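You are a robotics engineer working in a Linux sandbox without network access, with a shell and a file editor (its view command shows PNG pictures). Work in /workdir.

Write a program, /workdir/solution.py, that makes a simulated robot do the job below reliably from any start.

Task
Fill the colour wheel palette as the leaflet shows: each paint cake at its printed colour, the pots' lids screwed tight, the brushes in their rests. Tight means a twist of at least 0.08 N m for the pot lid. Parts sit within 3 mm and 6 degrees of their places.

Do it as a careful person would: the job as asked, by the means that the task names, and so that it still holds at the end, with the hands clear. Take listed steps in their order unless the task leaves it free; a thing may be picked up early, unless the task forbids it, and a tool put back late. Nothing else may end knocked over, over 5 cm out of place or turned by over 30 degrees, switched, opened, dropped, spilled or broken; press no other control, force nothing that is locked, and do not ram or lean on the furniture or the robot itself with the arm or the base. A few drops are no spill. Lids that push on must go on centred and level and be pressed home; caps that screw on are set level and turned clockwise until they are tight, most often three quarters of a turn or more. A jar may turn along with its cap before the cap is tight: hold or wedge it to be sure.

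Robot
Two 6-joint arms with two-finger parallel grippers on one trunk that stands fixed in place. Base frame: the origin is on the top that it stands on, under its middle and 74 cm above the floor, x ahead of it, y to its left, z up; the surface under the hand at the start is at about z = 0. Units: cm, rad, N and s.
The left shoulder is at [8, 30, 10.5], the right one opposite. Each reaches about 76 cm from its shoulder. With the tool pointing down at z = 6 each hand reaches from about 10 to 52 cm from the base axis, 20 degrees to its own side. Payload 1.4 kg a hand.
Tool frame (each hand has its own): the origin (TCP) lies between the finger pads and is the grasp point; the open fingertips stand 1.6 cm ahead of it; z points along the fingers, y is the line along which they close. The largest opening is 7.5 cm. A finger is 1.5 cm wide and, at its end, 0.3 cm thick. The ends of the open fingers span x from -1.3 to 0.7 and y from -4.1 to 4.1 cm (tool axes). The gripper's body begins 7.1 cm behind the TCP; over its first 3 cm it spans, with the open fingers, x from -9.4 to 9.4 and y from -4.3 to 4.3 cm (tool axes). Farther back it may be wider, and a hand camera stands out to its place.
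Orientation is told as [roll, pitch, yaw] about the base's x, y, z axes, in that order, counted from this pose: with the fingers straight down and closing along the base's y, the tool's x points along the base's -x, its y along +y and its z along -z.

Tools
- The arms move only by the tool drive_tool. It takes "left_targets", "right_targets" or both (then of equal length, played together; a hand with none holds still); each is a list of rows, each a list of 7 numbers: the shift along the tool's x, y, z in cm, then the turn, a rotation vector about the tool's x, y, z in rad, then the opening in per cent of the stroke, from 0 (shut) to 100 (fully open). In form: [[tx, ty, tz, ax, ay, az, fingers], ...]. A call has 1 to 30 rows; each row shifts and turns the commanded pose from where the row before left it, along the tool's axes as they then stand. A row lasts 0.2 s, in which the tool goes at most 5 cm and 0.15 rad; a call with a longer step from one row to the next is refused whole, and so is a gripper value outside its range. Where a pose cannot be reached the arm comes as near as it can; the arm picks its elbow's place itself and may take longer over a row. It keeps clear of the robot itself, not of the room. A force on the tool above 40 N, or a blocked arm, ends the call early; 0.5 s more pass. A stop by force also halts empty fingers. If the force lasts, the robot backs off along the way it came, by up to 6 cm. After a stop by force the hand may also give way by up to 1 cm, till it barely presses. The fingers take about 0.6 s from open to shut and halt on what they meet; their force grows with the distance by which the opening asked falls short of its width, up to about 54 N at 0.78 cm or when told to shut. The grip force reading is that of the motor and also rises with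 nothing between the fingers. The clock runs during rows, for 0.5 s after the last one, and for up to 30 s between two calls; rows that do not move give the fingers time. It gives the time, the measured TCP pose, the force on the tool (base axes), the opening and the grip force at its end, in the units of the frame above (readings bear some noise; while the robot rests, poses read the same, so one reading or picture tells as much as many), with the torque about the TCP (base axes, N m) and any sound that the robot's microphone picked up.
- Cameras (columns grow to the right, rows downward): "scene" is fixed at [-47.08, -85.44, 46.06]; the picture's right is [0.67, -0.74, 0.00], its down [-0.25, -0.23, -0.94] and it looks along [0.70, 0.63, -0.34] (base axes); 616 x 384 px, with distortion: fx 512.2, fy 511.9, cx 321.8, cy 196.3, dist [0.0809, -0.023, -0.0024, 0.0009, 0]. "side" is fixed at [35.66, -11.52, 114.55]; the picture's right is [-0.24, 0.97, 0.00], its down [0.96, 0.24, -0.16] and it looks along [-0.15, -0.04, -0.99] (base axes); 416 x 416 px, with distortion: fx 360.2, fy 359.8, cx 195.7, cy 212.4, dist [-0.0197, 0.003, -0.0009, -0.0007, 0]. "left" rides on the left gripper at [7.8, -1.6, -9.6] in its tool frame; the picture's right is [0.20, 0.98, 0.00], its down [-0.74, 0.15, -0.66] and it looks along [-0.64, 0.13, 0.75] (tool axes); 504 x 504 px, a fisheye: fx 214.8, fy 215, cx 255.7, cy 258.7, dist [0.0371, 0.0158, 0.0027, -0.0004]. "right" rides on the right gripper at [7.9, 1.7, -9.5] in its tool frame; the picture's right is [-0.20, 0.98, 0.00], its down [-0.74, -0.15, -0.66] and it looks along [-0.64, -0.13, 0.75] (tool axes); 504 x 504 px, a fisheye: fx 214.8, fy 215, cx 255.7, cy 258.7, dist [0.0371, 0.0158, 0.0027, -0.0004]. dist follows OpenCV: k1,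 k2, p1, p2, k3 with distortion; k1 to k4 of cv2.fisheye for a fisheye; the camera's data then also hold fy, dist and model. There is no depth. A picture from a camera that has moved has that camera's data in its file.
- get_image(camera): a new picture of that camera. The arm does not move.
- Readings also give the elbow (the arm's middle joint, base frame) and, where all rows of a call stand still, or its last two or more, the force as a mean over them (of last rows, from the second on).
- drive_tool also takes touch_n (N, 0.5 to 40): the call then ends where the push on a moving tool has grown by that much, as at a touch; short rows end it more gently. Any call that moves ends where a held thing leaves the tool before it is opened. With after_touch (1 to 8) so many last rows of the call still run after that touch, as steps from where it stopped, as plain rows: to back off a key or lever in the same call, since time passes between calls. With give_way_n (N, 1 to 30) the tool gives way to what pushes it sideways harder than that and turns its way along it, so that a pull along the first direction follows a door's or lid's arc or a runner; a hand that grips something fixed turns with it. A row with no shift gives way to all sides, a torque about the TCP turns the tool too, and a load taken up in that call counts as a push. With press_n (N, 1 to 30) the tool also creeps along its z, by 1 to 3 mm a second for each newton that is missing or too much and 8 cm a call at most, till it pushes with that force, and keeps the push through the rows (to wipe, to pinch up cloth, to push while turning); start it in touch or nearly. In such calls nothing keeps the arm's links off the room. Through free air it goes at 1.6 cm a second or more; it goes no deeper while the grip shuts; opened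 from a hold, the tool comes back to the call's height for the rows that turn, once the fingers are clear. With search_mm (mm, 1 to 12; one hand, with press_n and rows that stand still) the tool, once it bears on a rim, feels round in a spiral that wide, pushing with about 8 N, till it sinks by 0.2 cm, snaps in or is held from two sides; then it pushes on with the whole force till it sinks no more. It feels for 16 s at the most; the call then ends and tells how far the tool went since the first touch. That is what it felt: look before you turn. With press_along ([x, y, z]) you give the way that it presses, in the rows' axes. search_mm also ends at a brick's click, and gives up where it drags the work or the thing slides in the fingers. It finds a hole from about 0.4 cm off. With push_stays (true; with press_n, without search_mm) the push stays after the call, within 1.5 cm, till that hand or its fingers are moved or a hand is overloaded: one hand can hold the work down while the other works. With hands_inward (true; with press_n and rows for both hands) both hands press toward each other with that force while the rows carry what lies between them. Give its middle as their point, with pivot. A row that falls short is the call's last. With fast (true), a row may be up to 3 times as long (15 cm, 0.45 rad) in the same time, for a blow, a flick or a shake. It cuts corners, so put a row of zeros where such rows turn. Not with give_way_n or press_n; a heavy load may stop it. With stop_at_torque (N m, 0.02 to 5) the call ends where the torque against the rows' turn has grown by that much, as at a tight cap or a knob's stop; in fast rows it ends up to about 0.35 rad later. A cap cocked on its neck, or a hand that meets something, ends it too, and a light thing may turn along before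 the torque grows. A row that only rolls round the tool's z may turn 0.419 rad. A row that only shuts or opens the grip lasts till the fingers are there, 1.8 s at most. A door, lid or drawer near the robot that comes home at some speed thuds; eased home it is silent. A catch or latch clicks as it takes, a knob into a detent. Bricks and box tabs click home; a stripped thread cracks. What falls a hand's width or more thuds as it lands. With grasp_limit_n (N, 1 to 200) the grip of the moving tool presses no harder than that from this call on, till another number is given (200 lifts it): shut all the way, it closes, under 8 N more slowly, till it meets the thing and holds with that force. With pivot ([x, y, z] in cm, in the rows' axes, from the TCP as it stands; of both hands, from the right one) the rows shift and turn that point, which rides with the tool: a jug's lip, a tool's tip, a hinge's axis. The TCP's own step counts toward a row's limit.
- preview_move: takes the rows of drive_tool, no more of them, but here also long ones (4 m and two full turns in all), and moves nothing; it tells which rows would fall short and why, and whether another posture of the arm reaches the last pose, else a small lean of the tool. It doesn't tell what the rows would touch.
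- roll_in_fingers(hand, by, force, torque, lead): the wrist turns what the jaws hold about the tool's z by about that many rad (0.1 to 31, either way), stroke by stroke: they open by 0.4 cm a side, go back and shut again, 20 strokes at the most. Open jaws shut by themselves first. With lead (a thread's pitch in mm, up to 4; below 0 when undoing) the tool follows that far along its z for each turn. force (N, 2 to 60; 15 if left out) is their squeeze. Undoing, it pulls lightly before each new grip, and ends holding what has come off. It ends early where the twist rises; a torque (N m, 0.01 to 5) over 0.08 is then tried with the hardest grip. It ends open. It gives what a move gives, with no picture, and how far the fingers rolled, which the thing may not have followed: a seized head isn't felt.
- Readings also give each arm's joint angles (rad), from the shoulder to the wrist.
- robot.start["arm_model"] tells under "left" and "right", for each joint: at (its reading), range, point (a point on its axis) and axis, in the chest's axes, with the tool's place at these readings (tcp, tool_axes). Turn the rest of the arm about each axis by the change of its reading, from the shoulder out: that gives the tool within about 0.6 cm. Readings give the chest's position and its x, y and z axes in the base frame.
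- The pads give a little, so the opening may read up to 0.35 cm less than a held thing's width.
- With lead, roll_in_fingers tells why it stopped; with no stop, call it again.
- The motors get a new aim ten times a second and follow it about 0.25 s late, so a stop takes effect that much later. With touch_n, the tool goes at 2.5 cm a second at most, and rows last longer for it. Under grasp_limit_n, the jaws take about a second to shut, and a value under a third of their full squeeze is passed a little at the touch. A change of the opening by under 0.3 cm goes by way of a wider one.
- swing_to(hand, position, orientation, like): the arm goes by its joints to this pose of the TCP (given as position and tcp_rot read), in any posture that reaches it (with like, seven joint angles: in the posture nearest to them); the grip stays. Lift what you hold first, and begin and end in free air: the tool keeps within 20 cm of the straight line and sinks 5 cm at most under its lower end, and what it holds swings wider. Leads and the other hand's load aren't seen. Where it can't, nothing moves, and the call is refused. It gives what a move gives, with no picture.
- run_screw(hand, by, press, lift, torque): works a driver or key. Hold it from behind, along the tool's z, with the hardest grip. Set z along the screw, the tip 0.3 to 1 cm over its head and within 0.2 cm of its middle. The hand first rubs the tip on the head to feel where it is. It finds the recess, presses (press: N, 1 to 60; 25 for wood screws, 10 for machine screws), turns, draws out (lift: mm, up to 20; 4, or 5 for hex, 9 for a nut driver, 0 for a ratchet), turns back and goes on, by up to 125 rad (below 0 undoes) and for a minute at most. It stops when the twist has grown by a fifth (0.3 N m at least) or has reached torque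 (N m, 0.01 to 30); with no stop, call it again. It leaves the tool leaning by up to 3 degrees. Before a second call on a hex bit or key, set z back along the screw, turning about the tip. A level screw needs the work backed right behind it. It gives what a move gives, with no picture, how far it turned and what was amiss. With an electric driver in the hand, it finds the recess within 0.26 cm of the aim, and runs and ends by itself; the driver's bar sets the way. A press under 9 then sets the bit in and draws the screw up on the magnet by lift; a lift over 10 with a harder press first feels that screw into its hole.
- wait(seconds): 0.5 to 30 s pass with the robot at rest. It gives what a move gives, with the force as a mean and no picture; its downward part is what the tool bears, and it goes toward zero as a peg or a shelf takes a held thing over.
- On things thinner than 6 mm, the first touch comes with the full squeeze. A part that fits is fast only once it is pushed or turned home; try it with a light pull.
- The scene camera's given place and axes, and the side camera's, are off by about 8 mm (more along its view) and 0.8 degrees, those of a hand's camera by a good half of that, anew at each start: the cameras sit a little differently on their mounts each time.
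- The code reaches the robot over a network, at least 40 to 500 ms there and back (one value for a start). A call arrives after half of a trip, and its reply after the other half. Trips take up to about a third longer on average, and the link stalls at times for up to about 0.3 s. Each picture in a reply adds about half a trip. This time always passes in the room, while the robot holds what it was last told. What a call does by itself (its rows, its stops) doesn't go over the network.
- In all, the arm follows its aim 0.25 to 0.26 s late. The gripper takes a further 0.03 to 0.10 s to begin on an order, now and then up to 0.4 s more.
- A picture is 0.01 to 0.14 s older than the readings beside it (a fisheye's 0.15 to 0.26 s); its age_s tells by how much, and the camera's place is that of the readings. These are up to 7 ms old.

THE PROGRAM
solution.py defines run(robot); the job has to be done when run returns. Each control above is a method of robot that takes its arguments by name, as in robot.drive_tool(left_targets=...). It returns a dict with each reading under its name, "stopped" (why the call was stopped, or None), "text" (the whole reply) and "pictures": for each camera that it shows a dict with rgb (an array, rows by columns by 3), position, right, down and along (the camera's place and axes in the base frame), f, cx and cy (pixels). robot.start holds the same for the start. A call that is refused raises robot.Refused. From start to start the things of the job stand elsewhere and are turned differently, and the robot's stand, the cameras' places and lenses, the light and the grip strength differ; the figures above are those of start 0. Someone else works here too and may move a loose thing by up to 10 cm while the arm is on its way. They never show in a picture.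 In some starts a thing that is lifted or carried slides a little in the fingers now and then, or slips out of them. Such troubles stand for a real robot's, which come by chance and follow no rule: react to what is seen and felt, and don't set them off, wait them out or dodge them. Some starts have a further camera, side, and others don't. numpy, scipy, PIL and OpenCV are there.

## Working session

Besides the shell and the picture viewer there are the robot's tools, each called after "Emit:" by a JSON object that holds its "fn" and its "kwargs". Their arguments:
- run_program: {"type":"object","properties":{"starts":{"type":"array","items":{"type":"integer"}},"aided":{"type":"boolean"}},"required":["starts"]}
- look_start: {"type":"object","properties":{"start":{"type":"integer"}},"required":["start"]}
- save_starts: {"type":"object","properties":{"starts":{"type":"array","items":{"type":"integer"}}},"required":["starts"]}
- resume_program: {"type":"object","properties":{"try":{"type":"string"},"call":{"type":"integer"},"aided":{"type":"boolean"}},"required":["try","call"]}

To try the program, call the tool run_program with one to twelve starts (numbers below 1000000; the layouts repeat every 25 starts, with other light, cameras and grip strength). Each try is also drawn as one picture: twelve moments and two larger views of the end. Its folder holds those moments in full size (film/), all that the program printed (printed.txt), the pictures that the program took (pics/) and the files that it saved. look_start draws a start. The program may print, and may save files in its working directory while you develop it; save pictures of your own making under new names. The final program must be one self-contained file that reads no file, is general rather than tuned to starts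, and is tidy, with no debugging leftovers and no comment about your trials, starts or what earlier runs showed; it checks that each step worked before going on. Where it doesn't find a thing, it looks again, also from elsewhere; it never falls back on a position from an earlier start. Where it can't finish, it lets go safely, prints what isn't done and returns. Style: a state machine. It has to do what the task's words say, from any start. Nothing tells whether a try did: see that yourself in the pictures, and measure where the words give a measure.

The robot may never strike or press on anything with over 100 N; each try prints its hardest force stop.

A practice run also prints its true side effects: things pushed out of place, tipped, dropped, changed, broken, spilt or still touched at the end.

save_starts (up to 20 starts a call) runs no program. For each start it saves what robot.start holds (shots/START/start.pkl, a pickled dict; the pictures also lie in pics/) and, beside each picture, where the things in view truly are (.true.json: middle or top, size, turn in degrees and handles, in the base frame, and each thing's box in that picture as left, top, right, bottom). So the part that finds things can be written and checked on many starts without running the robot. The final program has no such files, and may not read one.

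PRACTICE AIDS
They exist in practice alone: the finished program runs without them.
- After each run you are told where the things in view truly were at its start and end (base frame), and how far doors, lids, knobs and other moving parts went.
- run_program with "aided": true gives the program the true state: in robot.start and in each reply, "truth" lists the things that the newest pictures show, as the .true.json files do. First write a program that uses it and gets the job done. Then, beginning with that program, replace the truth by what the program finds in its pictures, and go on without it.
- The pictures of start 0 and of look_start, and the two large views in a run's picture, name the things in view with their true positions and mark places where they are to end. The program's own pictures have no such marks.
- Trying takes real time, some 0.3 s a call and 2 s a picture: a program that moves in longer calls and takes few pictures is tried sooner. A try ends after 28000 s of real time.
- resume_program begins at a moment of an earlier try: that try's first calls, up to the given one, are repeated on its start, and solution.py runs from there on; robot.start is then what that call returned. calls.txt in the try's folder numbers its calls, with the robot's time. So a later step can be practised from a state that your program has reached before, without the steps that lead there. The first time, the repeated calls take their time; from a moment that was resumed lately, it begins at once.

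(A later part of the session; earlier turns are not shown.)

```bash
cd /workdir; python3 -c "
import json,glob,pickle,numpy as np
names=set()
for i in range(33):
    th={}
    for f in glob.glob(f'shots/{i}/pics/*.true.json'):
        for t in json.load(open(f))['things']:
            th[(t['name'],tuple(t['centre']))]=t; names.add((t['name'],tuple(t['size'])))
    s=pickle.load(open(f'shots/{i}/start.pkl','rb'))
    p=[t for t in th.values() if 'palette' in t['name']][0]
    print(i,len(th),p['centre'],p['yaw'],'L',s['left_position'],'R',s['right_position'],s['right_tcp_rot'],'sh',s['arm_model']['left']['point'][0],s['arm_model']['right']['point'][0],s['chest position'],list(s['pictures']))
for n in sorted(names): print(n)
"
python3 -c "
import cv2,numpy as np
ims=[cv2.resize(cv2.imread(f'shots/{i}/pics/000_side.png'),(480,480)) for i in range(13,25)]
cv2.imwrite('v/d.png',np.vstack([np.hstack(ims[i*4:i*4+4]) for i in range(3)]))"
```

```text
0 16 [31.7, -18.6, 1.3] -88.0 L [39.74, 29.44, 11.46] R [18.65, -62.95, 11.73] [-0.004, 0.007, -0.016] sh [6.0, 30.0, -4.09] [6.0, -30.0, -4.09] [-0.0, 0.01, 10.5] ['scene', 'right', 'left', 'side']
1 16 [36.3, -18.8, 1.3] -89.0 L [39.79, 29.38, 11.59] R [18.65, -62.93, 11.74] [0.0, 0.011, -0.016] sh [6.0, 30.0, -4.09] [6.0, -30.0, -4.09] [-0.01, 0.0, 10.52] ['scene', 'right', 'left', 'side']
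2 16 [34.4, -18.4, 1.3] -43.0 L [38.74, 21.85, 12.53] R [39.79, -29.46, 12.2] [0.012, 0.023, -0.003] sh [6.0, 30.0, -4.09] [6.0, -30.0, -4.09] [0.0, 0.01, 10.5] ['scene', 'right', 'left', 'side']
3 16 [34.0, -23.0, 1.3] -90.0 L [39.78, 29.41, 11.38] R [18.64, -62.94, 11.71] [-0.003, 0.009, -0.017] sh [6.0, 30.0, -4.09] [6.0, -30.0, -4.09] [0.0, 0.0, 10.49] ['scene', 'right', 'left', 'side']
4 16 [34.0, -18.0, 1.3] -90.0 L [39.91, 29.46, 11.42] R [18.64, -62.98, 11.73] [-0.004, 0.01, -0.016] sh [6.0, 30.0, -4.09] [6.0, -30.0, -4.09] [-0.0, -0.01, 10.52] ['scene', 'right', 'left', 'side']
5 16 [35.3, -11.1, 1.3] -91.0 L [39.79, 29.47, 11.44] R [39.75, -29.47, 12.2] [0.01, 0.023, -0.006] sh [6.0, 30.0, -4.09] [6.0, -30.0, -4.09] [0.01, 0.01, 10.5] ['scene', 'right', 'left', 'side']
6 16 [31.7, -24.6, 1.3] -91.0 L [39.77, 29.46, 11.34] R [18.64, -62.99, 11.74] [-0.003, 0.009, -0.016] sh [6.0, 30.0, -4.09] [6.0, -30.0, -4.09] [0.01, -0.01, 10.51] ['scene', 'right', 'left', 'side']
7 16 [34.0, -18.0, 1.3] -90.0 L [39.74, 29.43, 11.44] R [18.65, -62.98, 11.73] [-0.005, 0.009, -0.019] sh [6.0, 30.0, -4.09] [6.0, -30.0, -4.09] [-0.03, -0.01, 10.52] ['scene', 'right', 'left', 'side']
8 16 [35.2, -23.6, 1.3] -90.0 L [39.76, 29.47, 10.47] R [39.73, -29.5, 12.19] [0.009, 0.021, -0.003] sh [6.0, 30.0, -4.09] [6.0, -30.0, -4.09] [0.0, -0.01, 10.5] ['scene', 'right', 'left', 'side']
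9 16 [30.5, -17.9, 1.3] -86.0 L [39.78, 29.51, 11.37] R [39.85, -29.52, 12.18] [0.009, 0.019, -0.007] sh [6.0, 30.0, -4.09] [6.0, -30.0, -4.09] [0.01, -0.01, 10.52] ['scene', 'right', 'left', 'side']
10 16 [34.0, -8.0, 1.3] -90.0 L [39.59, 29.48, 11.56] R [39.8, -29.5, 12.22] [0.012, 0.019, -0.009] sh [6.0, 30.0, -4.09] [6.0, -30.0, -4.09] [0.0, 0.01, 10.5] ['scene', 'right', 'left', 'side']
11 16 [37.3, -9.8, 1.3] -45.0 L [38.79, 21.9, 13.48] R [39.82, -29.45, 12.2] [0.01, 0.021, -0.003] sh [6.0, 30.0, -4.09] [6.0, -30.0, -4.09] [0.02, -0.0, 10.52] ['scene', 'right', 'left', 'side']
12 16 [29.0, -23.0, 1.3] -90.0 L [39.72, 29.5, 11.49] R [39.78, -29.49, 12.18] [0.009, 0.021, -0.005] sh [6.0, 30.0, -4.09] [6.0, -30.0, -4.09] [-0.01, -0.01, 10.51] ['scene', 'right', 'left', 'side']
13 16 [34.0, -18.0, 1.3] -90.0 L [39.71, 29.43, 11.47] R [18.66, -62.89, 11.79] [-0.002, 0.01, -0.014] sh [6.0, 30.0, -4.09] [6.0, -30.0, -4.09] [0.01, 0.0, 10.51] ['scene', 'right', 'left', 'side']
14 16 [34.0, -8.0, 1.3] -90.0 L [39.79, 29.41, 11.52] R [39.76, -29.54, 12.33] [0.009, 0.018, -0.007] sh [6.0, 30.0, -4.09] [6.0, -30.0, -4.09] [-0.0, -0.0, 10.49] ['scene', 'right', 'left', 'side']
15 16 [28.5, -23.0, 1.3] -89.0 L [39.78, 29.49, 11.11] R [39.74, -29.47, 12.24] [0.009, 0.019, -0.005] sh [6.0, 30.0, -4.09] [6.0, -30.0, -4.09] [0.0, -0.0, 10.5] ['scene', 'right', 'left', 'side']
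16 16 [29.0, -23.6, 1.3] -90.0 L [39.77, 29.46, 10.93] R [39.85, -29.49, 12.24] [0.009, 0.016, -0.005] sh [6.0, 30.0, -4.09] [6.0, -30.0, -4.09] [0.01, 0.0, 10.5] ['scene', 'right', 'left', 'side']
17 16 [27.7, -25.6, 1.3] -95.0 L [39.72, 29.38, 11.41] R [39.79, -29.49, 12.16] [0.009, 0.021, -0.005] sh [6.0, 30.0, -4.09] [6.0, -30.0, -4.09] [0.01, 0.02, 10.51] ['scene', 'right', 'left', 'side']
18 16 [34.9, -8.6, 1.3] -89.0 L [39.74, 29.51, 11.45] R [39.8, -29.46, 12.17] [0.009, 0.021, -0.005] sh [6.0, 30.0, -4.09] [6.0, -30.0, -4.09] [0.0, -0.01, 10.5] ['scene', 'right', 'left', 'side']
19 16 [35.2, -17.6, 1.3] -94.0 L [39.76, 29.49, 11.4] R [18.64, -63.0, 11.73] [-0.005, 0.009, -0.018] sh [6.0, 30.0, -4.09] [6.0, -30.0, -4.09] [0.01, -0.01, 10.46] ['scene', 'right', 'left', 'side']
20 16 [31.3, -14.5, 1.3] 87.0 L [39.71, 29.44, 10.91] R [39.77, -29.4, 12.75] [0.012, 0.002, -0.003] sh [6.0, 30.0, -4.09] [6.0, -30.0, -4.09] [0.01, -0.01, 10.49] ['scene', 'right', 'left', 'side']
21 16 [29.0, -23.0, 1.3] -90.0 L [39.82, 29.48, 11.59] R [39.74, -29.46, 12.33] [0.012, 0.018, -0.007] sh [6.0, 30.0, -4.09] [6.0, -30.0, -4.09] [-0.01, -0.01, 10.49] ['scene', 'right', 'left', 'side']
22 16 [32.7, -19.4, 1.3] -88.0 L [39.83, 29.48, 11.69] R [15.7, -53.84, 12.36] [0.005, 0.014, -0.01] sh [6.0, 30.0, -4.09] [6.0, -30.0, -4.09] [0.01, -0.01, 10.49] ['scene', 'right', 'left', 'side']
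23 16 [35.7, -8.8, 1.3] -91.0 L [39.76, 29.41, 11.63] R [39.79, -29.45, 12.31] [0.011, 0.016, -0.004] sh [6.0, 30.0, -4.09] [6.0, -30.0, -4.09] [-0.02, 0.0, 10.51] ['scene', 'right', 'left', 'side']
24 16 [34.0, -18.0, 1.3] -90.0 L [39.67, 29.51, 11.06] R [39.84, -29.4, 12.16] [0.012, 0.019, -0.005] sh [6.0, 30.0, -4.09] [6.0, -30.0, -4.09] [-0.0, -0.0, 10.5] ['scene', 'right', 'left', 'side']
25 16 [31.7, -18.6, 1.3] -88.0 L [39.74, 29.42, 11.44] R [18.65, -62.96, 11.72] [-0.003, 0.007, -0.016] sh [6.0, 30.0, -4.09] [6.0, -30.0, -4.09] [-0.0, 0.02, 10.51] ['scene', 'right', 'left', 'side']
26 16 [36.3, -18.8, 1.3] -89.0 L [39.82, 29.39, 11.62] R [18.63, -62.88, 11.75] [0.0, 0.01, -0.016] sh [6.0, 30.0, -4.09] [6.0, -30.0, -4.09] [-0.0, -0.02, 10.51] ['scene', 'right', 'left', 'side']
27 16 [34.4, -18.4, 1.3] -43.0 L [38.72, 21.88, 12.54] R [39.81, -29.46, 12.2] [0.013, 0.021, -0.003] sh [6.0, 30.0, -4.09] [6.0, -30.0, -4.09] [-0.01, 0.03, 10.5] ['scene', 'right', 'left', 'side']
28 16 [34.0, -23.0, 1.3] -90.0 L [39.76, 29.4, 11.4] R [18.65, -62.96, 11.73] [-0.003, 0.009, -0.017] sh [6.0, 30.0, -4.09] [6.0, -30.0, -4.09] [-0.02, 0.01, 10.5] ['scene', 'right', 'left', 'side']
29 16 [34.0, -18.0, 1.3] -90.0 L [39.89, 29.48, 11.45] R [18.63, -62.95, 11.76] [-0.004, 0.011, -0.016] sh [6.0, 30.0, -4.09] [6.0, -30.0, -4.09] [0.01, 0.0, 10.49] ['scene', 'right', 'left', 'side']
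30 16 [35.3, -11.1, 1.3] -91.0 L [39.82, 29.47, 11.45] R [39.75, -29.47, 12.19] [0.011, 0.023, -0.005] sh [6.0, 30.0, -4.09] [6.0, -30.0, -4.09] [-0.01, -0.01, 10.5] ['scene', 'right', 'left', 'side']
31 16 [31.7, -24.6, 1.3] -91.0 L [39.79, 29.46, 10.8] R [18.65, -62.98, 11.74] [-0.004, 0.009, -0.014] sh [6.0, 30.0, -4.09] [6.0, -30.0, -4.09] [-0.01, 0.0, 10.51] ['scene', 'right', 'left', 'side']
32 16 [34.0, -18.0, 1.3] -90.0 L [39.75, 29.43, 11.47] R [18.67, -62.95, 11.71] [-0.005, 0.009, -0.019] sh [6.0, 30.0, -4.09] [6.0, -30.0, -4.09] [0.01, -0.0, 10.5] ['scene', 'right', 'left', 'side']
('black paint cake', (3.6, 3.6, 1.8))
('blue paint cake', (3.6, 3.6, 1.8))
('brown paint cake', (3.6, 3.6, 1.8))
('colour wheel palette', (33.0, 28.4, 2.6))
('green paint cake', (3.6, 3.6, 1.8))
('grey paint cake', (3.6, 3.6, 1.8))
('mixing dish', (5.4, 5.4, 2.0))
('orange paint cake', (3.6, 3.6, 1.8))
('pink paint cake', (3.6, 3.6, 1.8))
('purple paint cake', (3.6, 3.6, 1.8))
('red paint cake', (3.6, 3.6, 1.8))
('teal paint cake', (3.6, 3.6, 1.8))
('water pot', (4.4, 4.4, 5.0))
('white paint cake', (3.6, 3.6, 1.8))
('yellow paint cake', (3.6, 3.6, 1.8))
```

View /workdir/v/d.png

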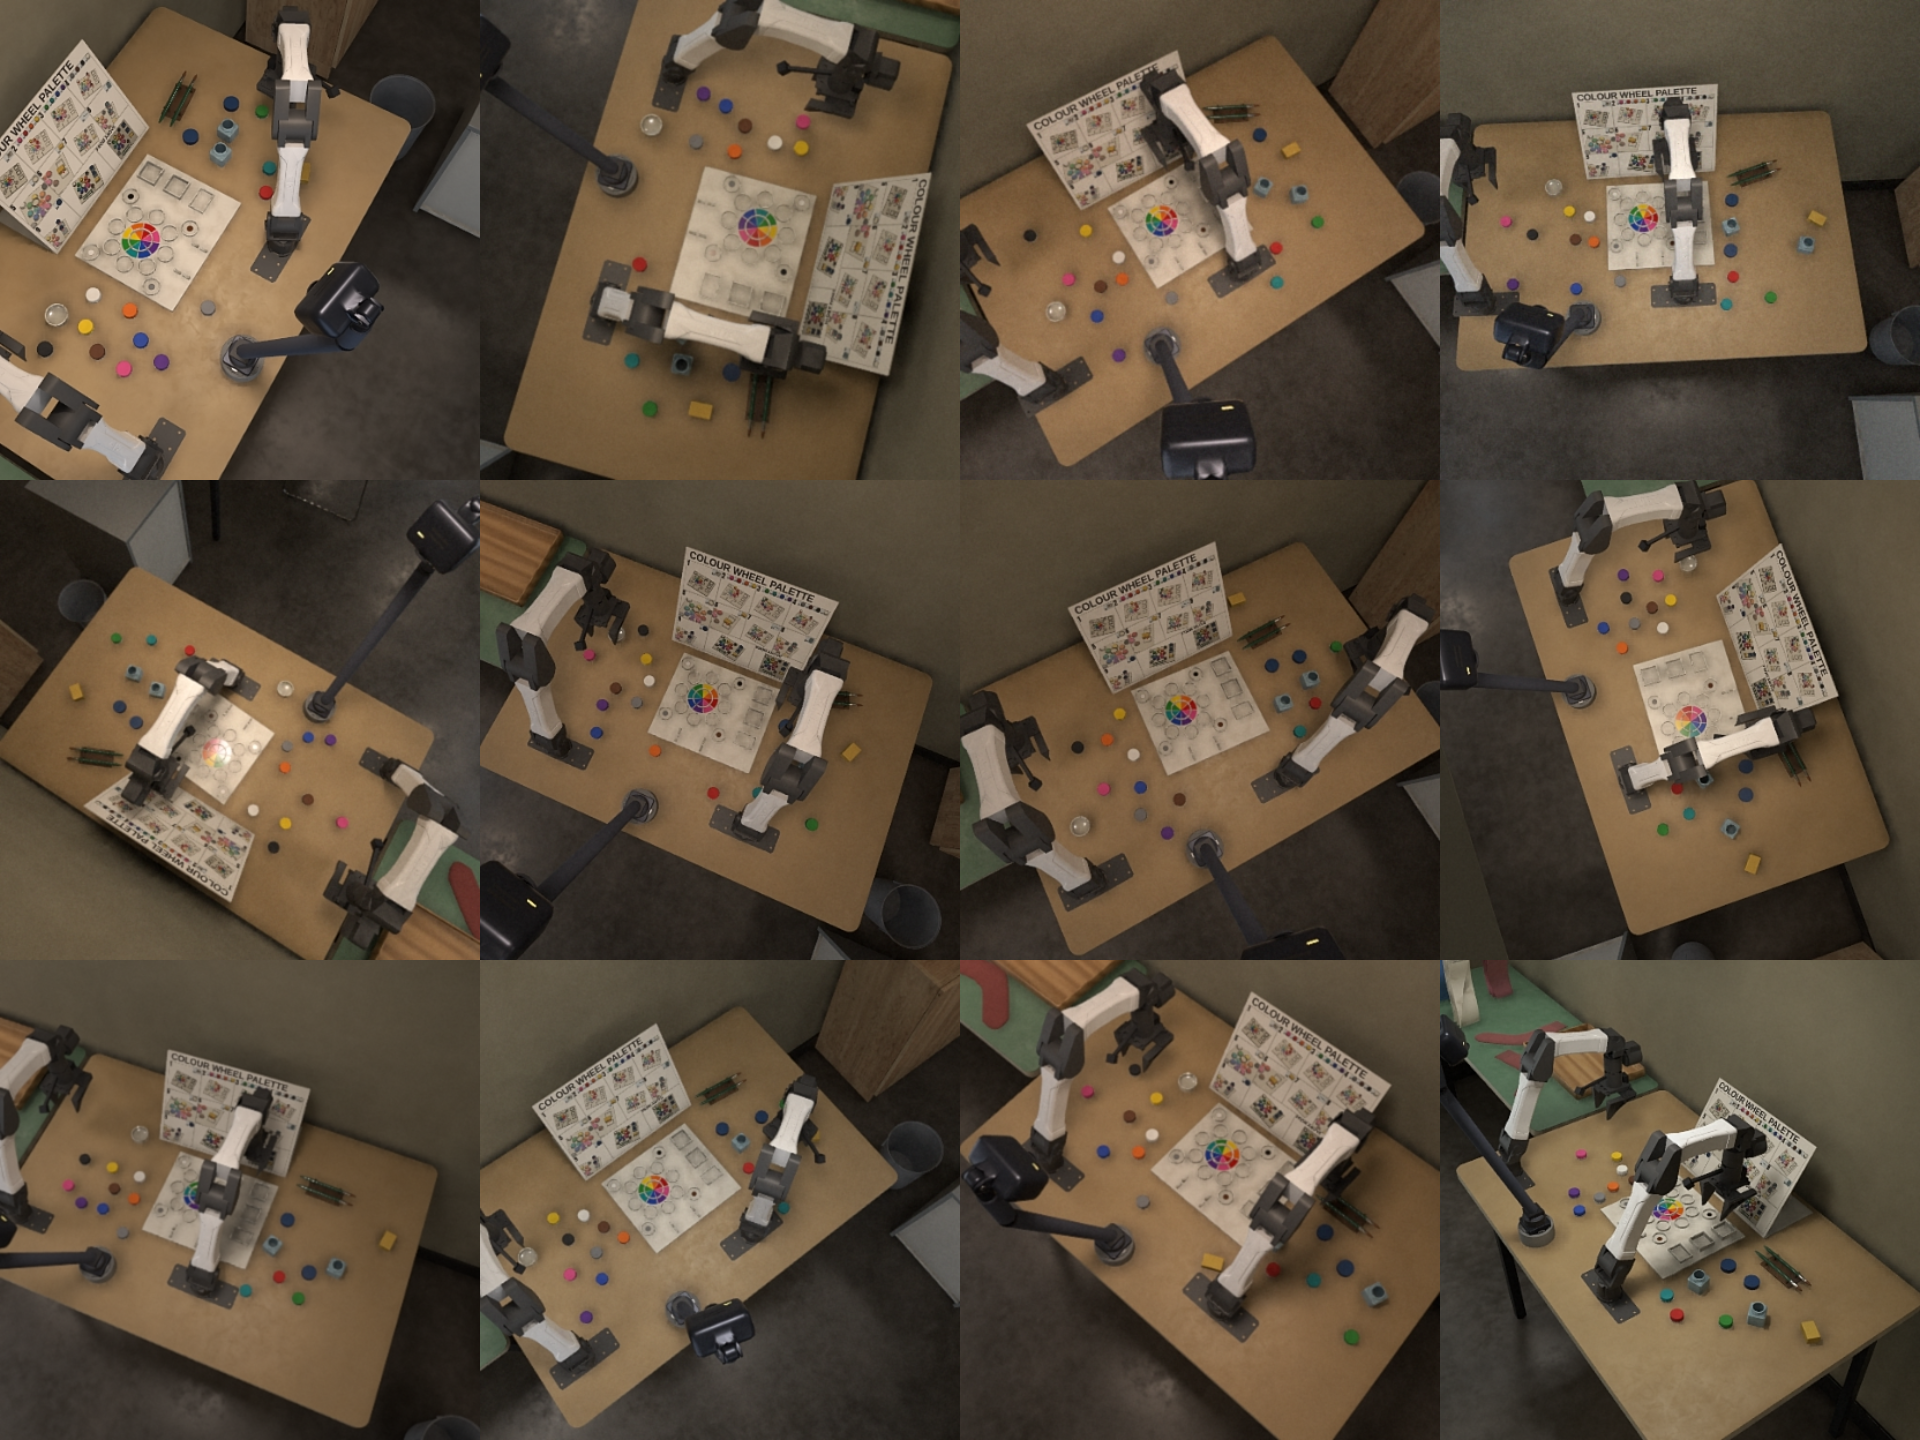

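```bash
cd /workdir; mkdir -p dev; cat > dev/geo.py <<'EOF'
import numpy as np, cv2, json, pickle, glob
from scipy.spatial.transform import Rotation as Rot
def load(png):
    d=json.load(open(png.replace('.png','.json')))
    for k in ('position','right','down','along','dist'): d[k]=np.array(d[k],float)
    d['rgb']=cv2.imread(png)[:,:,::-1].copy(); return d
def Rof(p): return np.array([p['right'],p['down'],p['along']]).T
def K(p): return np.array([[p['f'],0,p['cx']],[0,p['fy'],p['cy']],[0,0,1.]])
def rays(p,uv):
    uv=np.array(uv,float).reshape(-1,1,2)
    if p['model']=='fisheye': n=cv2.fisheye.undistortPoints(uv,K(p),p['dist'])
    else: n=cv2.undistortPoints(uv,K(p),p['dist'])
    n=n.reshape(-1,2); d=np.c_[n,np.ones(len(n))]@Rof(p).T
    return d/np.linalg.norm(d,axis=1)[:,None]
def onz(p,uv,z):
    d=rays(p,uv); return p['position']+d*((z-p['position'][2])/d[:,2])[:,None]
def tri(obs):
    A=np.zeros((3,3));b=np.zeros(3)
    for p,uv in obs:
        d=rays(p,uv)[0];M=np.eye(3)-np.outer(d,d);A+=M;b+=M@p['position']
    return np.linalg.solve(A,b)
def truth(i):
    th={}
    for f in glob.glob(f'/workdir/shots/{i}/pics/*.true.json'):
        for t in json.load(open(f))['things']: th[(t['name'],tuple(t['centre']))]=t
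    return list(th.values())
EOF
python3 -c "
import sys; sys.path.insert(0,'dev')
from geo import *
a=load('shots/0/pics/000_side.png');b=load('shots/0/pics/000_scene.png')
print(onz(a,[(265/3,880/3),(660/3,978/3)],0))
print(tri([(a,(112/3,1088/3)),(b,(1325/2.5,275/2.5))]))
print(onz(a,[(636/3,1227/3)],28))
print(onz(a,np.array([(419,590),(718,652),(667,917),(357,850),(582,781),(240,594),(113,742),(294,750),(165,768),(315,832)])/3,1))
"
python3 - <<'EOF'
import sys; sys.path.insert(0,'/workdir/dev')
from geo import *
# top-down mosaics of all layouts from the side camera
def topview(p,z=1.0,s=3.2):
    xs=np.arange(80,-20,-1/s); ys=np.arange(50,-90,-1/s)
    X,Y=np.meshgrid(xs,ys,indexing='ij'); P=np.c_[X.ravel(),Y.ravel(),np.full(X.size,z)]
    c=(P-p['position'])@Rof(p)
    uv,_=cv2.projectPoints(c,np.zeros(3),np.zeros(3),K(p),p['dist'])
    uv=uv.reshape(X.shape+(2,)).astype(np.float32)
    return cv2.remap(p['rgb'][:,:,::-1],uv[...,0],uv[...,1],cv2.INTER_CUBIC)
ims=[]
for i in [0,2,11,20,10,17,12,6,8]:
    im=topview(load(f'/workdir/shots/{i}/pics/000_side.png'),s=4.4); cv2.putText(im,str(i),(5,20),0,.7,(0,255,255),2); ims.append(im)
cv2.imwrite('/workdir/v/a.png',np.vstack([np.hstack(ims[i*3:i*3+3]) for i in range(3)]))
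EOF
```

```text
[[ 51.01661259 -42.17860563   0.        ]
 [ 50.7090483   -0.08010431   0.        ]]
[ 66.55946899 -43.41636322  24.94842867]
[[65.14066977 -0.40849168 28.        ]]
[[ 17.64977312 -34.52977732   1.        ]
 [ 16.49470546  -1.94162069   1.        ]
 [ 44.5131215   -0.88657386   1.        ]
 [ 45.64927505 -33.53027413   1.        ]
 [ 33.16685148 -12.67915718   1.        ]
 [ 22.6932838  -53.05753025   1.        ]
 [ 41.13200821 -61.48914367   1.        ]
 [ 37.31444799 -42.74391833   1.        ]
 [ 42.40004612 -55.3513057    1.        ]
 [ 44.93587068 -38.25566115   1.        ]]
```

View /workdir/v/a.png

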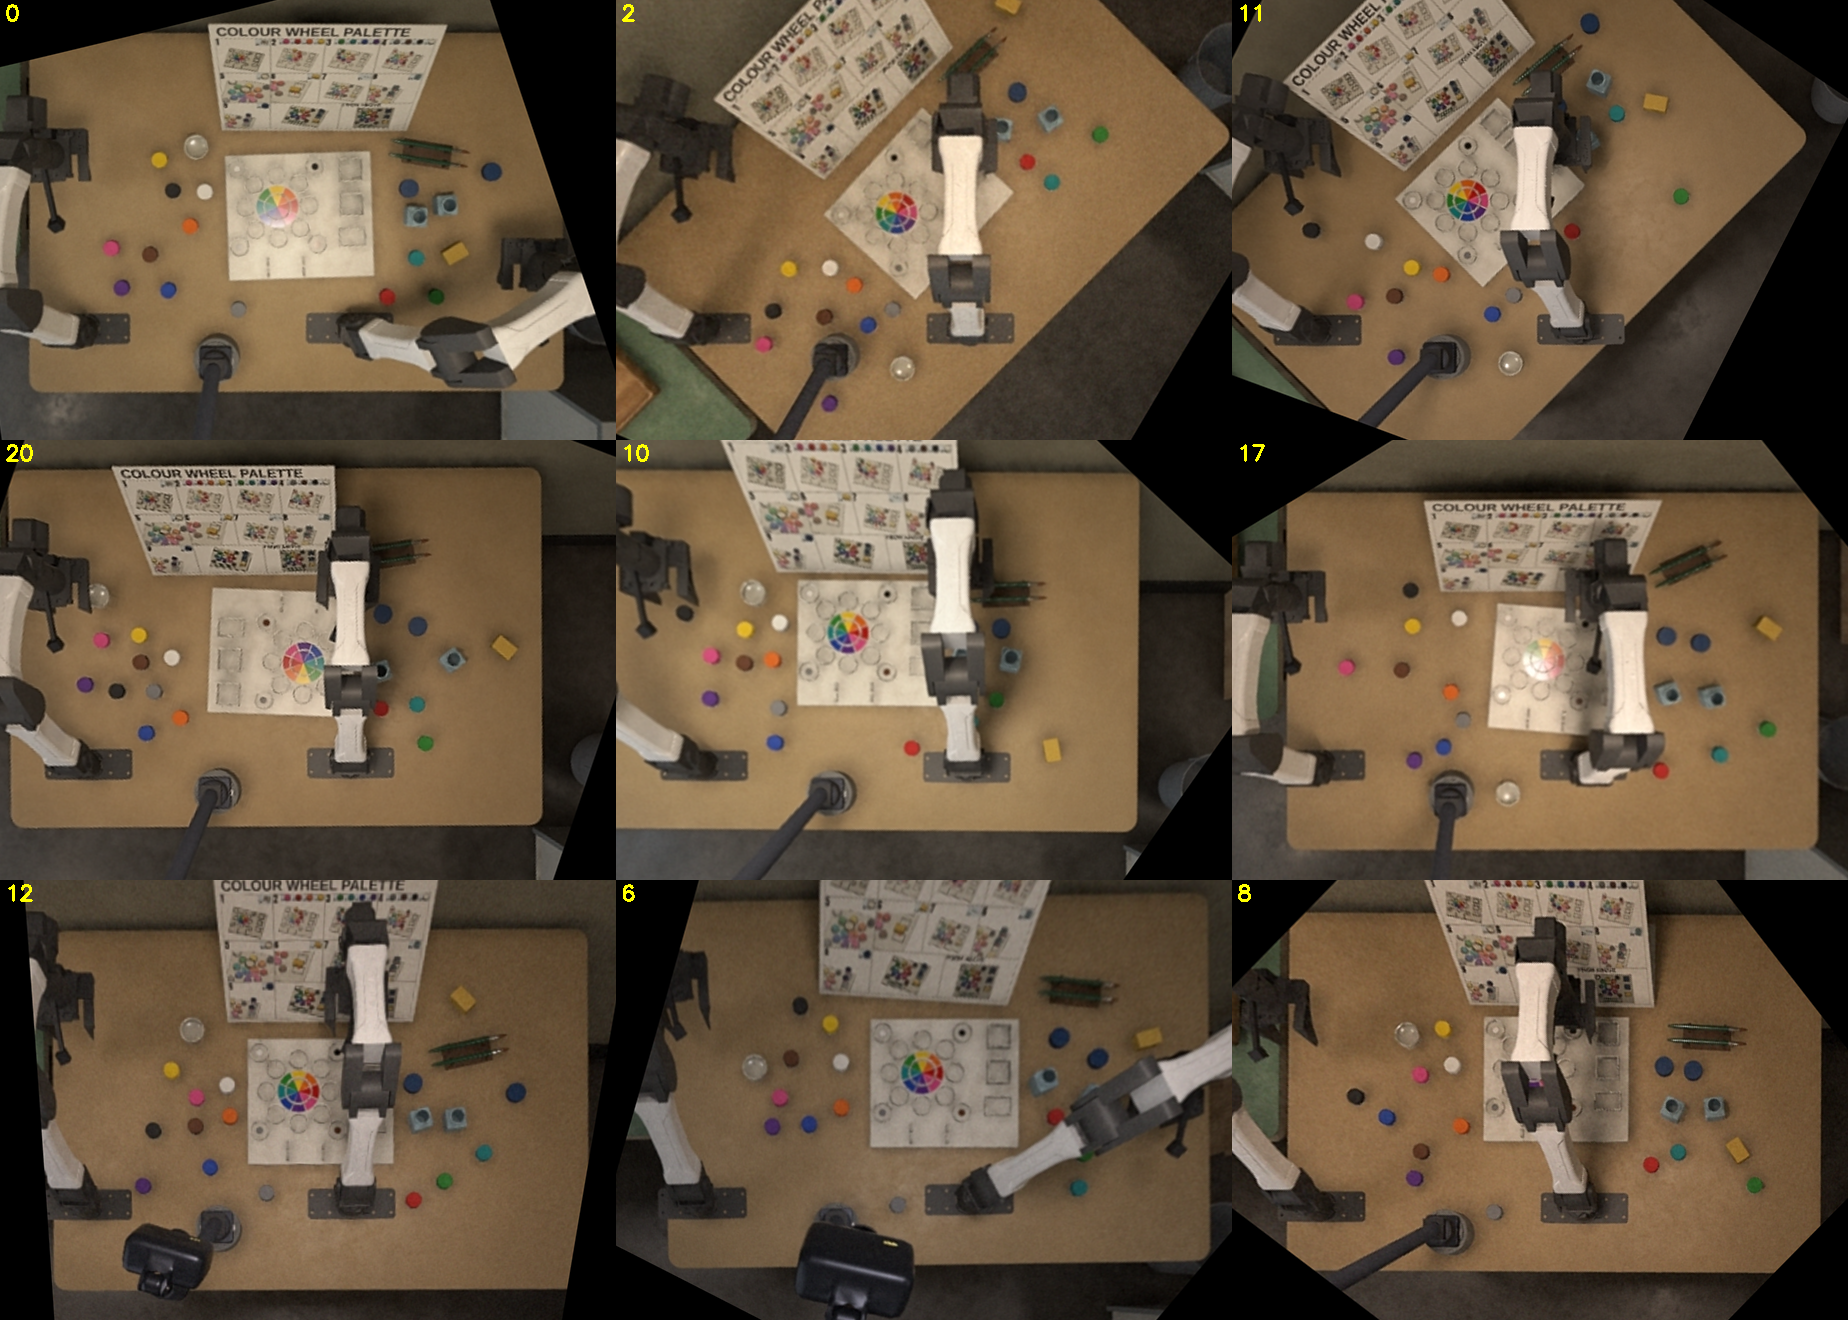

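```bash
cd /workdir; cat > dev/xlib.py <<'EOF'
import numpy as np, pickle, time
from scipy.spatial.transform import Rotation as Rot
R0=np.diag([-1.,1,-1])
def rpy(r,p,y): return Rot.from_euler('xyz',[r,p,y]).as_matrix()@R0
class A:
    def __init__(s,robot,side):
        s.r=robot;s.side=side;st=robot.start
        s.p=np.array(st[side+'_position']);s.R=rpy(*st[side+'_tcp_rot']);s.g=100;s.last=st
    def rows(s,p,R,g=None,v=4.,w=.14,n=None):
        p=np.array(p,float);g=s.g if g is None else g
        rv=Rot.from_matrix(s.R.T@R).as_rotvec()
        n=n or max(1,int(np.ceil(max(np.linalg.norm(p-s.p)/v,np.linalg.norm(rv)/w))))
        out=[];d=(p-s.p)/n;dR=Rot.from_rotvec(rv/n).as_matrix();Rc=s.R
        for i in range(n):
            out.append([*map(float,Rc.T@d),*map(float,rv/n),float(g)]);Rc=Rc@dR
        s.p=p;s.R=R;s.g=g;return out
    def go(s,p,R=None,g=None,v=4.,n=None,still=0,**kw):
        rows=s.rows(p,s.R if R is None else R,g,v,n=n)+[[0,0,0,0,0,0,s.g]]*still
        for i in range(0,len(rows),30):
            t=time.time()
            r=s.r.drive_tool(**{s.side+'_targets':rows[i:i+30]},**kw)
        s.last=r;s.show(r);return r
    def show(s,r):
        m=np.array(r[s.side+'_position']);Rm=rpy(*r[s.side+'_tcp_rot'])
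        print(s.side,'t',r['time_s'],'cmd',s.p.round(2),'err',(m-s.p).round(2),'rot',np.degrees(Rot.from_matrix(Rm@s.R.T).as_rotvec()).round(1),'F',r[s.side+'_wrist_force'],'T',r[s.side+'_ft_torque'],'op',r[s.side+'_opening'],r[s.side+'_gripper_force'],'stop',r['stopped'],list(r.get('pictures',{})))
EOF
cat dev/xlib.py > solution.py; cat >> solution.py <<'EOF'
def run(robot):
    R=A(robot,'right')
    r=R.go([25,-55,20],rpy(0,0,0)); print(r['text']); print(r.keys())
    r=R.go([32,-22,20],rpy(0,0,0))
    r=robot.get_image(camera='right'); print(r['text']); print(r.keys())
    r=R.go([40,-22,22],rpy(0,-1.0,0))
    robot.get_image(camera='right')
    for z,x in ((21,55),(13,50),(8,46)):
        for y in (-10,-22,-34):
            R.go([x,y,z],rpy(0,-1.15 if z>10 else -.75,0)); robot.get_image(camera='right')
        R.go([x-5,y,z],R.R)
    R.go([35,-22,15],rpy(0,0,0))
    for p in ([32,-18,14],[38,-12,8],[28,-12,8],[38,-28,8],[26,-28,8],[22,-15,8]):
        R.go(p,rpy(0,0,0)); robot.get_image(camera='right')
    R.go([30,-30,14]);
    for p in ([33,-46,10],[44,-47,8],[24,-52,8]):
        R.go(p,rpy(0,0,0)); robot.get_image(camera='right')
    print(robot.preview_move(right_targets=[[-60,0,0,0,0,0,100]])['text'])
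EOF
```

```text
(no output)
```

Emit:
{"fn": "run_program", "kwargs": {"starts": [0], "aided": true}}

```text
start 0: the program ran to its end; ended at 46 s after 47 calls; force stops 0; side effects: none; picture: runs/003_start0/film.png
truly, at the start (base frame, cm): colour wheel palette middle [31.7, -18.6, 1.3], turned -88.0 degrees; yellow paint cake middle [44.3, 13.0, 0.9], turned 129.0 degrees; orange paint cake middle [29.4, 6.1, 0.9], turned -100.0 degrees; red paint cake middle [13.3, -38.4, 0.9], turned -7.0 degrees; pink paint cake middle [24.4, 23.9, 0.9], turned 141.0 degrees; purple paint cake middle [15.5, 21.6, 0.9], turned -1.0 degrees; blue paint cake middle [14.9, 11.1, 0.9], turned 111.0 degrees; teal paint cake middle [22.0, -45.0, 0.9], turned 97.0 degrees; green paint cake middle [13.3, -49.4, 0.9], turned 43.0 degrees; white paint cake middle [37.2, 2.8, 0.9], turned -62.0 degrees; black paint cake middle [37.4, 10.0, 0.9], turned 84.0 degrees; brown paint cake middle [23.0, 15.2, 0.9], turned -107.0 degrees; grey paint cake middle [10.5, -4.7, 0.9], turned -102.0 degrees; mixing dish middle [47.2, 4.7, 1.0], turned -122.0 degrees; water pot middle [31.4, -44.6, 2.5], turned -94.0 degrees; water pot middle [34.0, -51.2, 2.5], turned -87.0 degrees
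truly, at the end (base frame, cm): colour wheel palette middle [31.7, -18.6, 1.3], turned -88.0 degrees; yellow paint cake middle [44.3, 13.0, 0.9], turned 129.0 degrees; orange paint cake middle [29.4, 6.1, 0.9], turned -100.0 degrees; red paint cake middle [13.3, -38.4, 0.9], turned -7.0 degrees; pink paint cake middle [24.4, 23.9, 0.9], turned 141.0 degrees; purple paint cake middle [15.5, 21.6, 0.9], turned -1.0 degrees; blue paint cake middle [14.9, 11.1, 0.9], turned 111.0 degrees; teal paint cake middle [22.0, -45.0, 0.9], turned 97.0 degrees; green paint cake middle [13.3, -49.4, 0.9], turned 43.0 degrees; white paint cake middle [37.2, 2.8, 0.9], turned -62.0 degrees; black paint cake middle [37.4, 10.0, 0.9], turned 84.0 degrees; brown paint cake middle [23.0, 15.2, 0.9], turned -107.0 degrees; grey paint cake middle [10.5, -4.7, 0.9], turned -102.0 degrees; mixing dish middle [47.2, 4.7, 1.0], turned -122.0 degrees; water pot middle [31.4, -44.6, 2.5], turned -94.0 degrees; water pot middle [34.0, -51.2, 2.5], turned -87.0 degrees
ight t 19.7 cmd [ 45. -34.  13.] err [-1.78 -3.2  -2.59] rot [-0.5 -1.2 -1.4] F [3.2, 0.3, 0.8] T [0.01, -0.08, -0.08] op 7.49 0.1 stop None []
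right t 21.8 cmd [ 46. -10.   8.] err [-2.44 -2.91 -3.28] rot [ 0.6 -0.7  1.2] F [-3.2, -3.7, -0.5] T [0.06, -0.05, 0.07] op 7.49 0.0 stop None []
right t 23.4 cmd [ 46. -22.   8.] err [-2.12 -3.64 -3.46] rot [-0.8  1.  -2.9] F [3.8, 0.0, -0.6] T [0.01, 0.05, -0.06] op 7.49 0.0 stop None []
right t 25.1 cmd [ 46. -34.   8.] err [-2.74 -3.24 -3.32] rot [-0.5  0.6 -2.2] F [-3.7, 1.3, -0.9] T [-0.03, -0.02, -0.07] op 7.49 0.1 stop None []
right t 26.5 cmd [ 41. -34.   8.] err [-1.56 -3.23 -2.99] rot [-0.7 -0.6 -1.3] F [2.5, -0.4, -1.1] T [-0.03, -0.05, -0.06] op 7.49 0.1 stop None []
right t 28.4 cmd [ 35. -22.  15.] err [-1.61 -3.08 -3.48] rot [ 0.3 -2.5  0.7] F [-4.5, -1.6, -2.3] T [0.02, -0.07, 0.0] op 7.49 0.0 stop None []
right t 29.5 cmd [ 32. -18.  14.] err [-2.27 -3.14 -3.32] rot [-0.3  1.2  0.8] F [3.6, 0.6, 0.2] T [-0.03, 0.02, 0.04] op 7.49 0.0 stop None []
right t 31.1 cmd [ 38. -12.   8.] err [-2.79 -3.18 -3.35] rot [-0.3  0.9  0.2] F [-3.7, -1.3, -1.1] T [0.01, 0.06, 0.01] op 7.49 0.1 stop None []
right t 32.7 cmd [ 28. -12.   8.] err [-2.37 -3.18 -3.24] rot [-0.6  1.3  0.5] F [2.9, 1.2, 0.5] T [0.0, 0.02, 0.05] op 7.49 0.0 stop None []
right t 34.6 cmd [ 38. -28.   8.] err [-2.05 -2.88 -3.12] rot [-0.2 -0.9 -2. ] F [-4.3, -0.4, -0.9] T [0.08, 0.0, -0.06] op 7.49 0.0 stop None []
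right t 36.3 cmd [ 26. -28.   8.] err [-1.92 -2.76 -3.11] rot [-0.2  0.2 -0.7] F [2.0, 1.3, 0.5] T [-0.02, 0.01, -0.02] op 7.49 0.0 stop None []
right t 38.1 cmd [ 22. -15.   8.] err [-2.55 -3.46 -3.51] rot [-0.3  0.9  1.7] F [-2.0, -0.4, -1.4] T [-0.01, 0.02, 0.06] op 7.49 0.0 stop None []
right t 40.0 cmd [ 30. -30.  14.] err [-1.93 -2.58 -3.43] rot [-0.3 -1.1 -2.2] F [-2.7, -0.2, -1.3] T [0.06, -0.01, -0.07] op 7.49 0.0 stop None []
right t 41.9 cmd [ 33. -46.  10.] err [-2.49 -2.5  -3.11] rot [-0.2  0.6 -1.7] F [-3.0, 1.3, -1.9] T [0.04, 0.03, -0.06] op 7.49 0.0 stop None []
right t 43.4 cmd [ 44. -47.   8.] err [-1.76 -3.57 -2.9 ] rot [-1.3 -1.5  0.3] F [-4.0, 1.2, -1.1] T [-0.07, 0.04, 0.03] op 7.49 0.2 stop None []
right t 45.6 cmd [ 24. -52.   8.] err [-2.34 -2.68 -3.27] rot [ 0.4  1.2 -1.9] F [3.1, -2.7, -0.2] T [0.04, 0.01, -0.04] op 7.49 0.0 stop None []
right hand would fall short: row 1 (row 1: joint 4 at its end (1 is at the shoulder); short by 37.2 cm and 0.0 rad; no clear posture reaches the last pose from here)
```

```bash
cd /workdir; ls runs/* runs/003_start0/pics | head -60; head -c 5000 runs/003_start0/printed.txt; cat runs/003_start0/calls.txt | head -8
```

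```text
runs/003_start0:
calls.txt
film
film.png
pics
printed.txt
solution.py

runs/003_start0/pics:
000_left.json
000_left.png
000_right.json
000_right.png
000_scene.json
000_scene.png
000_side.json
000_side.png
003_right.json
003_right.png
006_right.json
006_right.png
008_right.json
008_right.png
010_right.json
010_right.png
013_right.json
013_right.png
016_right.json
016_right.png
019_right.json
019_right.png
021_right.json
021_right.png
025_right.json
025_right.png
027_right.json
027_right.png
029_right.json
029_right.png
034_right.json
034_right.png
036_right.json
036_right.png
038_right.json
038_right.png
041_right.json
041_right.png
043_right.json
043_right.png
045_right.json
045_right.png
049_right.json
049_right.png
051_right.json
051_right.png
054_right.json
054_right.png
right t 1.3 cmd [ 25. -55.  20.] err [-2.33 -3.03 -4.01] rot [0.3 0.7 0.6] F [-0.1, 0.0, -2.1] T [-0.05, 0.0, 0.06] op 7.49 0.2 stop None []
time_s: 1.3
left_position: [39.74, 29.42, 11.45]
left_tcp_rot: [-0.012, 0.012, 0.005]
left_wrist_force: [-0.8, -1.0, 0.2]
left_ft_torque: [0.01, 0.03, -0.02]
left_opening: 7.49
left_gripper_force: 0.0
left_joint angles: [0.01, 0.438, 0.0, 1.332, 1.382, 1.559, 0.014]
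left_elbow: [19.19, 29.9, 34.4]
right_position: [22.67, -58.03, 15.99]
right_tcp_rot: [0.005, 0.013, 0.011]
right_wrist_force: [-0.1, 0.0, -2.1]
right_ft_torque: [-0.05, 0.0, 0.06]
right_opening: 7.49
right_gripper_force: 0.2
right_joint angles: [-0.923, 0.328, 0.0, 1.306, 1.52, 1.578, -0.932]
right_elbow: [12.31, -38.4, 35.5]
right hand out of reach, approached as far as the arm can: row 3 (row 3: joint 4 at its end (1 is at the shoulder); short by 1.6 cm and 0.0 rad)
right joints allow a turn about the tool's z of: [0.175, -1.047]
chest position: [-0.0, 0.01, 10.5]
chest axes: [[1.0, 0.0, 0.0], [0.0, 1.0, 0.0], [0.0, 0.0, 1.0]]
dict_keys(['stopped', 'text', 'time_s', 'left_position', 'left_tcp_rot', 'left_wrist_force', 'left_ft_torque', 'left_opening', 'left_gripper_force', 'left_joint angles', 'left_elbow', 'right_position', 'right_tcp_rot', 'right_wrist_force', 'right_ft_torque', 'right_opening', 'right_gripper_force', 'right_joint angles', 'right_elbow', 'right hand out of reach, approached as far as the arm can', "right joints allow a turn about the tool's z of", 'chest position', 'chest axes', 'truth', 'pictures'])
right t 3.8 cmd [ 32. -22.  20.] err [-2.79 -3.07 -3.44] rot [0.1 0.8 1.5] F [-2.3, -0.7, -2.4] T [-0.03, 0.02, 0.03] op 7.49 0.1 stop None []
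taken
dict_keys(['stopped', 'text', 'taken', 'truth', 'pictures'])
right t 6.4 cmd [ 40. -22.  22.] err [-2.71 -2.91 -3.86] rot [ 0.2  3.1 -0.1] F [2.0, -0.1, 1.5] T [0.04, 0.1, 0.04] op 7.49 0.1 stop None []
right t 8.5 cmd [ 55. -10.  21.] err [-2.96 -3.36 -4.07] rot [-1.   1.9  0.5] F [-3.1, -3.5, -1.4] T [-0.06, 0.09, 0.09] op 7.49 0.0 stop None []
right t 10.0 cmd [ 55. -22.  21.] err [-2.05 -3.61 -4.01] rot [-0.4  1.4 -2.9] F [4.9, 1.2, 1.5] T [0.05, 0.09, -0.03] op 7.49 0.1 stop None []
right t 11.7 cmd [ 55. -34.  21.] err [-2.68 -3.43 -3.99] rot [-0.1  1.3 -3.1] F [-1.2, -0.7, -1.7] T [0.09, 0.04, 0.0] op 7.49 0.0 stop None []
right t 13.0 cmd [ 50. -34.  21.] err [-1.59 -2.95 -2.72] rot [-0.3 -0.8 -1.3] F [3.4, -0.5, 1.5] T [0.01, 0.01, -0.07] op 7.49 0.2 stop None []
right t 15.1 cmd [ 50. -10.  13.] err [-3.09 -2.8  -4.2 ] rot [-1.3  2.3  1.7] F [-3.7, -1.6, -0.6] T [-0.1, 0.08, 0.06] op 7.49 0.1 stop None []
right t 16.7 cmd [ 50. -22.  13.] err [-2.14 -3.35 -3.85] rot [-0.4  1.3 -3. ] F [3.7, 0.9, 0.2] T [0.06, 0.05, -0.03] op 7.49 0.1 stop None []
right t 18.3 cmd [ 50. -34.  13.] err [-2.85 -3.45 -3.72] rot [-0.   1.1 -3.1] F [-1.6, -0.2, -0.9] T [0.02, 0.01, -0.06] op 7.49 0.0 stop None []
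right t 19.7 cmd [ 45. -34.  13.] err [-1.78 -3.2  -2.59] rot [-0.5 -1.2 -1.4] F [3.2, 0.3, 0.8] T [0.01, -0.08, -0.08] op 7.49 0.1 stop None []
right t 21.8 cmd [ 46. -10.   8.] err [-2.44 -2.91 -3.28] rot [ 0.6 -0.7  1.2] F [-3.2, -3.7, -0.5] T [0.06, -0.05, 0.07] op 7.49 0.0 stop None []
right t 23.4 cmd [ 46. -22.   8.] err [-2.12 -3.64 -3.46] rot [-0.8  1.  -2.9] F [3.8, 0.0, -0.6] T [0.01, 0.05, -0.06] op 7.49 0.0 stop None []
right t 25.1 cmd [ 46. -34.   8.] err [-2.74 -3.24 -3.32] rot [-0.5  0.6 -2.2] F [-3.7, 1.3, -0.9] T [-0.03, -0.02, -0.07] op 7.49 0.1 stop None []
right t 26.5 cmd [ 41. -34.   8.] err [-1.56 -3.23 -2.99] rot [-0.7 -0.6 -1.3] F [2.5, -0.4, -1.1] T [-0.03, -0.05, -0.06] op 7.49 0.1 stop None []
right t 28.4 cmd [ 35. -22.  15.] err [-1.61 -3.08 -3.48] rot [ 0.3 -2.5  0.7] F [-4.5, -1.6, -2.3] T [0.02, -0.07, 0.0] op 7.49 0.0 stop None []
right t 29.5 cmd [ 32. -18.  14.] err [-2.27 -3.14 -3.32] rot [-0.3  1.2  0.8] F [3.6, 0.6, 0.2] T [-0.03, 0.02, 0.04] op 7.49 0.0 stop None []
right t 31.1 cmd [ 38. -12.   8.] err [-2.79 -3.18 -3.35] rot [-0.3  0.9  0.2] F [-3.7, -1.3, -1.1] T [0.01, 0.06, 0.01] op 7.49 0.1 stop None []
right t 32.7 cmd [ 28. -12.   8.] err [-2.37 -3.18 -3.24] rot [-0.6  1.3  0.5] F [2.9, 1.2, 0.5] T [0.0, 0.02, 0.05] op 7.49 0.0 stop None []
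right t 34.6 cmd [ 38. -28.   8.] err [-2.05 -2.88 -3.12] rot [-0.2 -0.9 -2. ] F [-4.3, -0.4, -0.9] T [0.08, 0.0, -0.06] op 7.49 0.0 stop None []
right t 36.3 cmd [ 26. -28.   8.] err [-1.92 -2.76 -3.11] rot [-0.2  0.2 -0.7] F [2.0, 1.3, 0.5] T [-0.02, 0.01, -0.02] op 7.49 0.0 stop None []
right t 38.1 cmd [ 22. -15.   8.] err [-2.55 -3.46 -3.51] rot [-0.3  0.9  1.7] F [-2.0, -0.4, -1.4] T [-0.01, 0.02, 0.06] op 7.49 0.0 stop None []
right t 40.0 cmd [ 30. -30.  14.] err [-1.93 -2.58 -3.43] rot [-0.3 -1.1 -2.2] F [-2.7, -0.2, -1.3] T [0.06, -0.01, -0.07] op 7.49 0.0 stop None []
right t 41.9 cmd [ 33. -46.  10.] err [-2.49 -2.5  -3.11] rot [-0.2  0.6 -1.7] F [-3.0, 1.3, -1.9] T [0.04, 0.03, -0.06] op 7.49 0.0 stop None []
right t 43.4 cmd [ 44. -47.   8.] err [-1 1.3 s drive_tool
2 3.8 s drive_tool
3 4.0 s get_image
4 6.4 s drive_tool
5 6.6 s get_image
6 8.5 s drive_tool
7 8.7 s get_image
8 10.0 s drive_tool
```

```bash
cd /workdir; cat > dev/mont.py <<'EOF'
import sys,cv2,numpy as np
def mont(ims,out,cols=3):
    h=max(i.shape[0] for i in ims);w=max(i.shape[1] for i in ims)
    ims=[cv2.copyMakeBorder(i if i.ndim==3 else cv2.cvtColor(i,cv2.COLOR_GRAY2BGR),0,h-i.shape[0],0,w-i.shape[1],cv2.BORDER_CONSTANT) for i in ims]
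    while len(ims)%cols: ims.append(np.zeros_like(ims[0]))
    cv2.imwrite(out,np.vstack([np.hstack(ims[i:i+cols]) for i in range(0,len(ims),cols)]))
if __name__=='__main__':
    out,cols,sc=sys.argv[1],int(sys.argv[2]),float(sys.argv[3]); ims=[]
    for f in sys.argv[4:]:
        im=cv2.resize(cv2.imread(f),None,fx=sc,fy=sc,interpolation=cv2.INTER_CUBIC if sc>1 else cv2.INTER_AREA); cv2.putText(im,f.split('/')[-1][:-4],(3,14),0,.5,(0,255,255),1); ims.append(im)
    mont(ims,out,cols)
EOF
python3 - <<'EOF'
import sys,glob,cv2; sys.path.insert(0,'/workdir/dev')
from mont import mont
fs=sorted(glob.glob('/workdir/runs/003_start0/pics/*right.png'))[2:12]
mont([cv2.rotate(cv2.imread(f),cv2.ROTATE_180) for f in fs],'/workdir/v/a.png',4)
EOF
```

```text
(no output)
```

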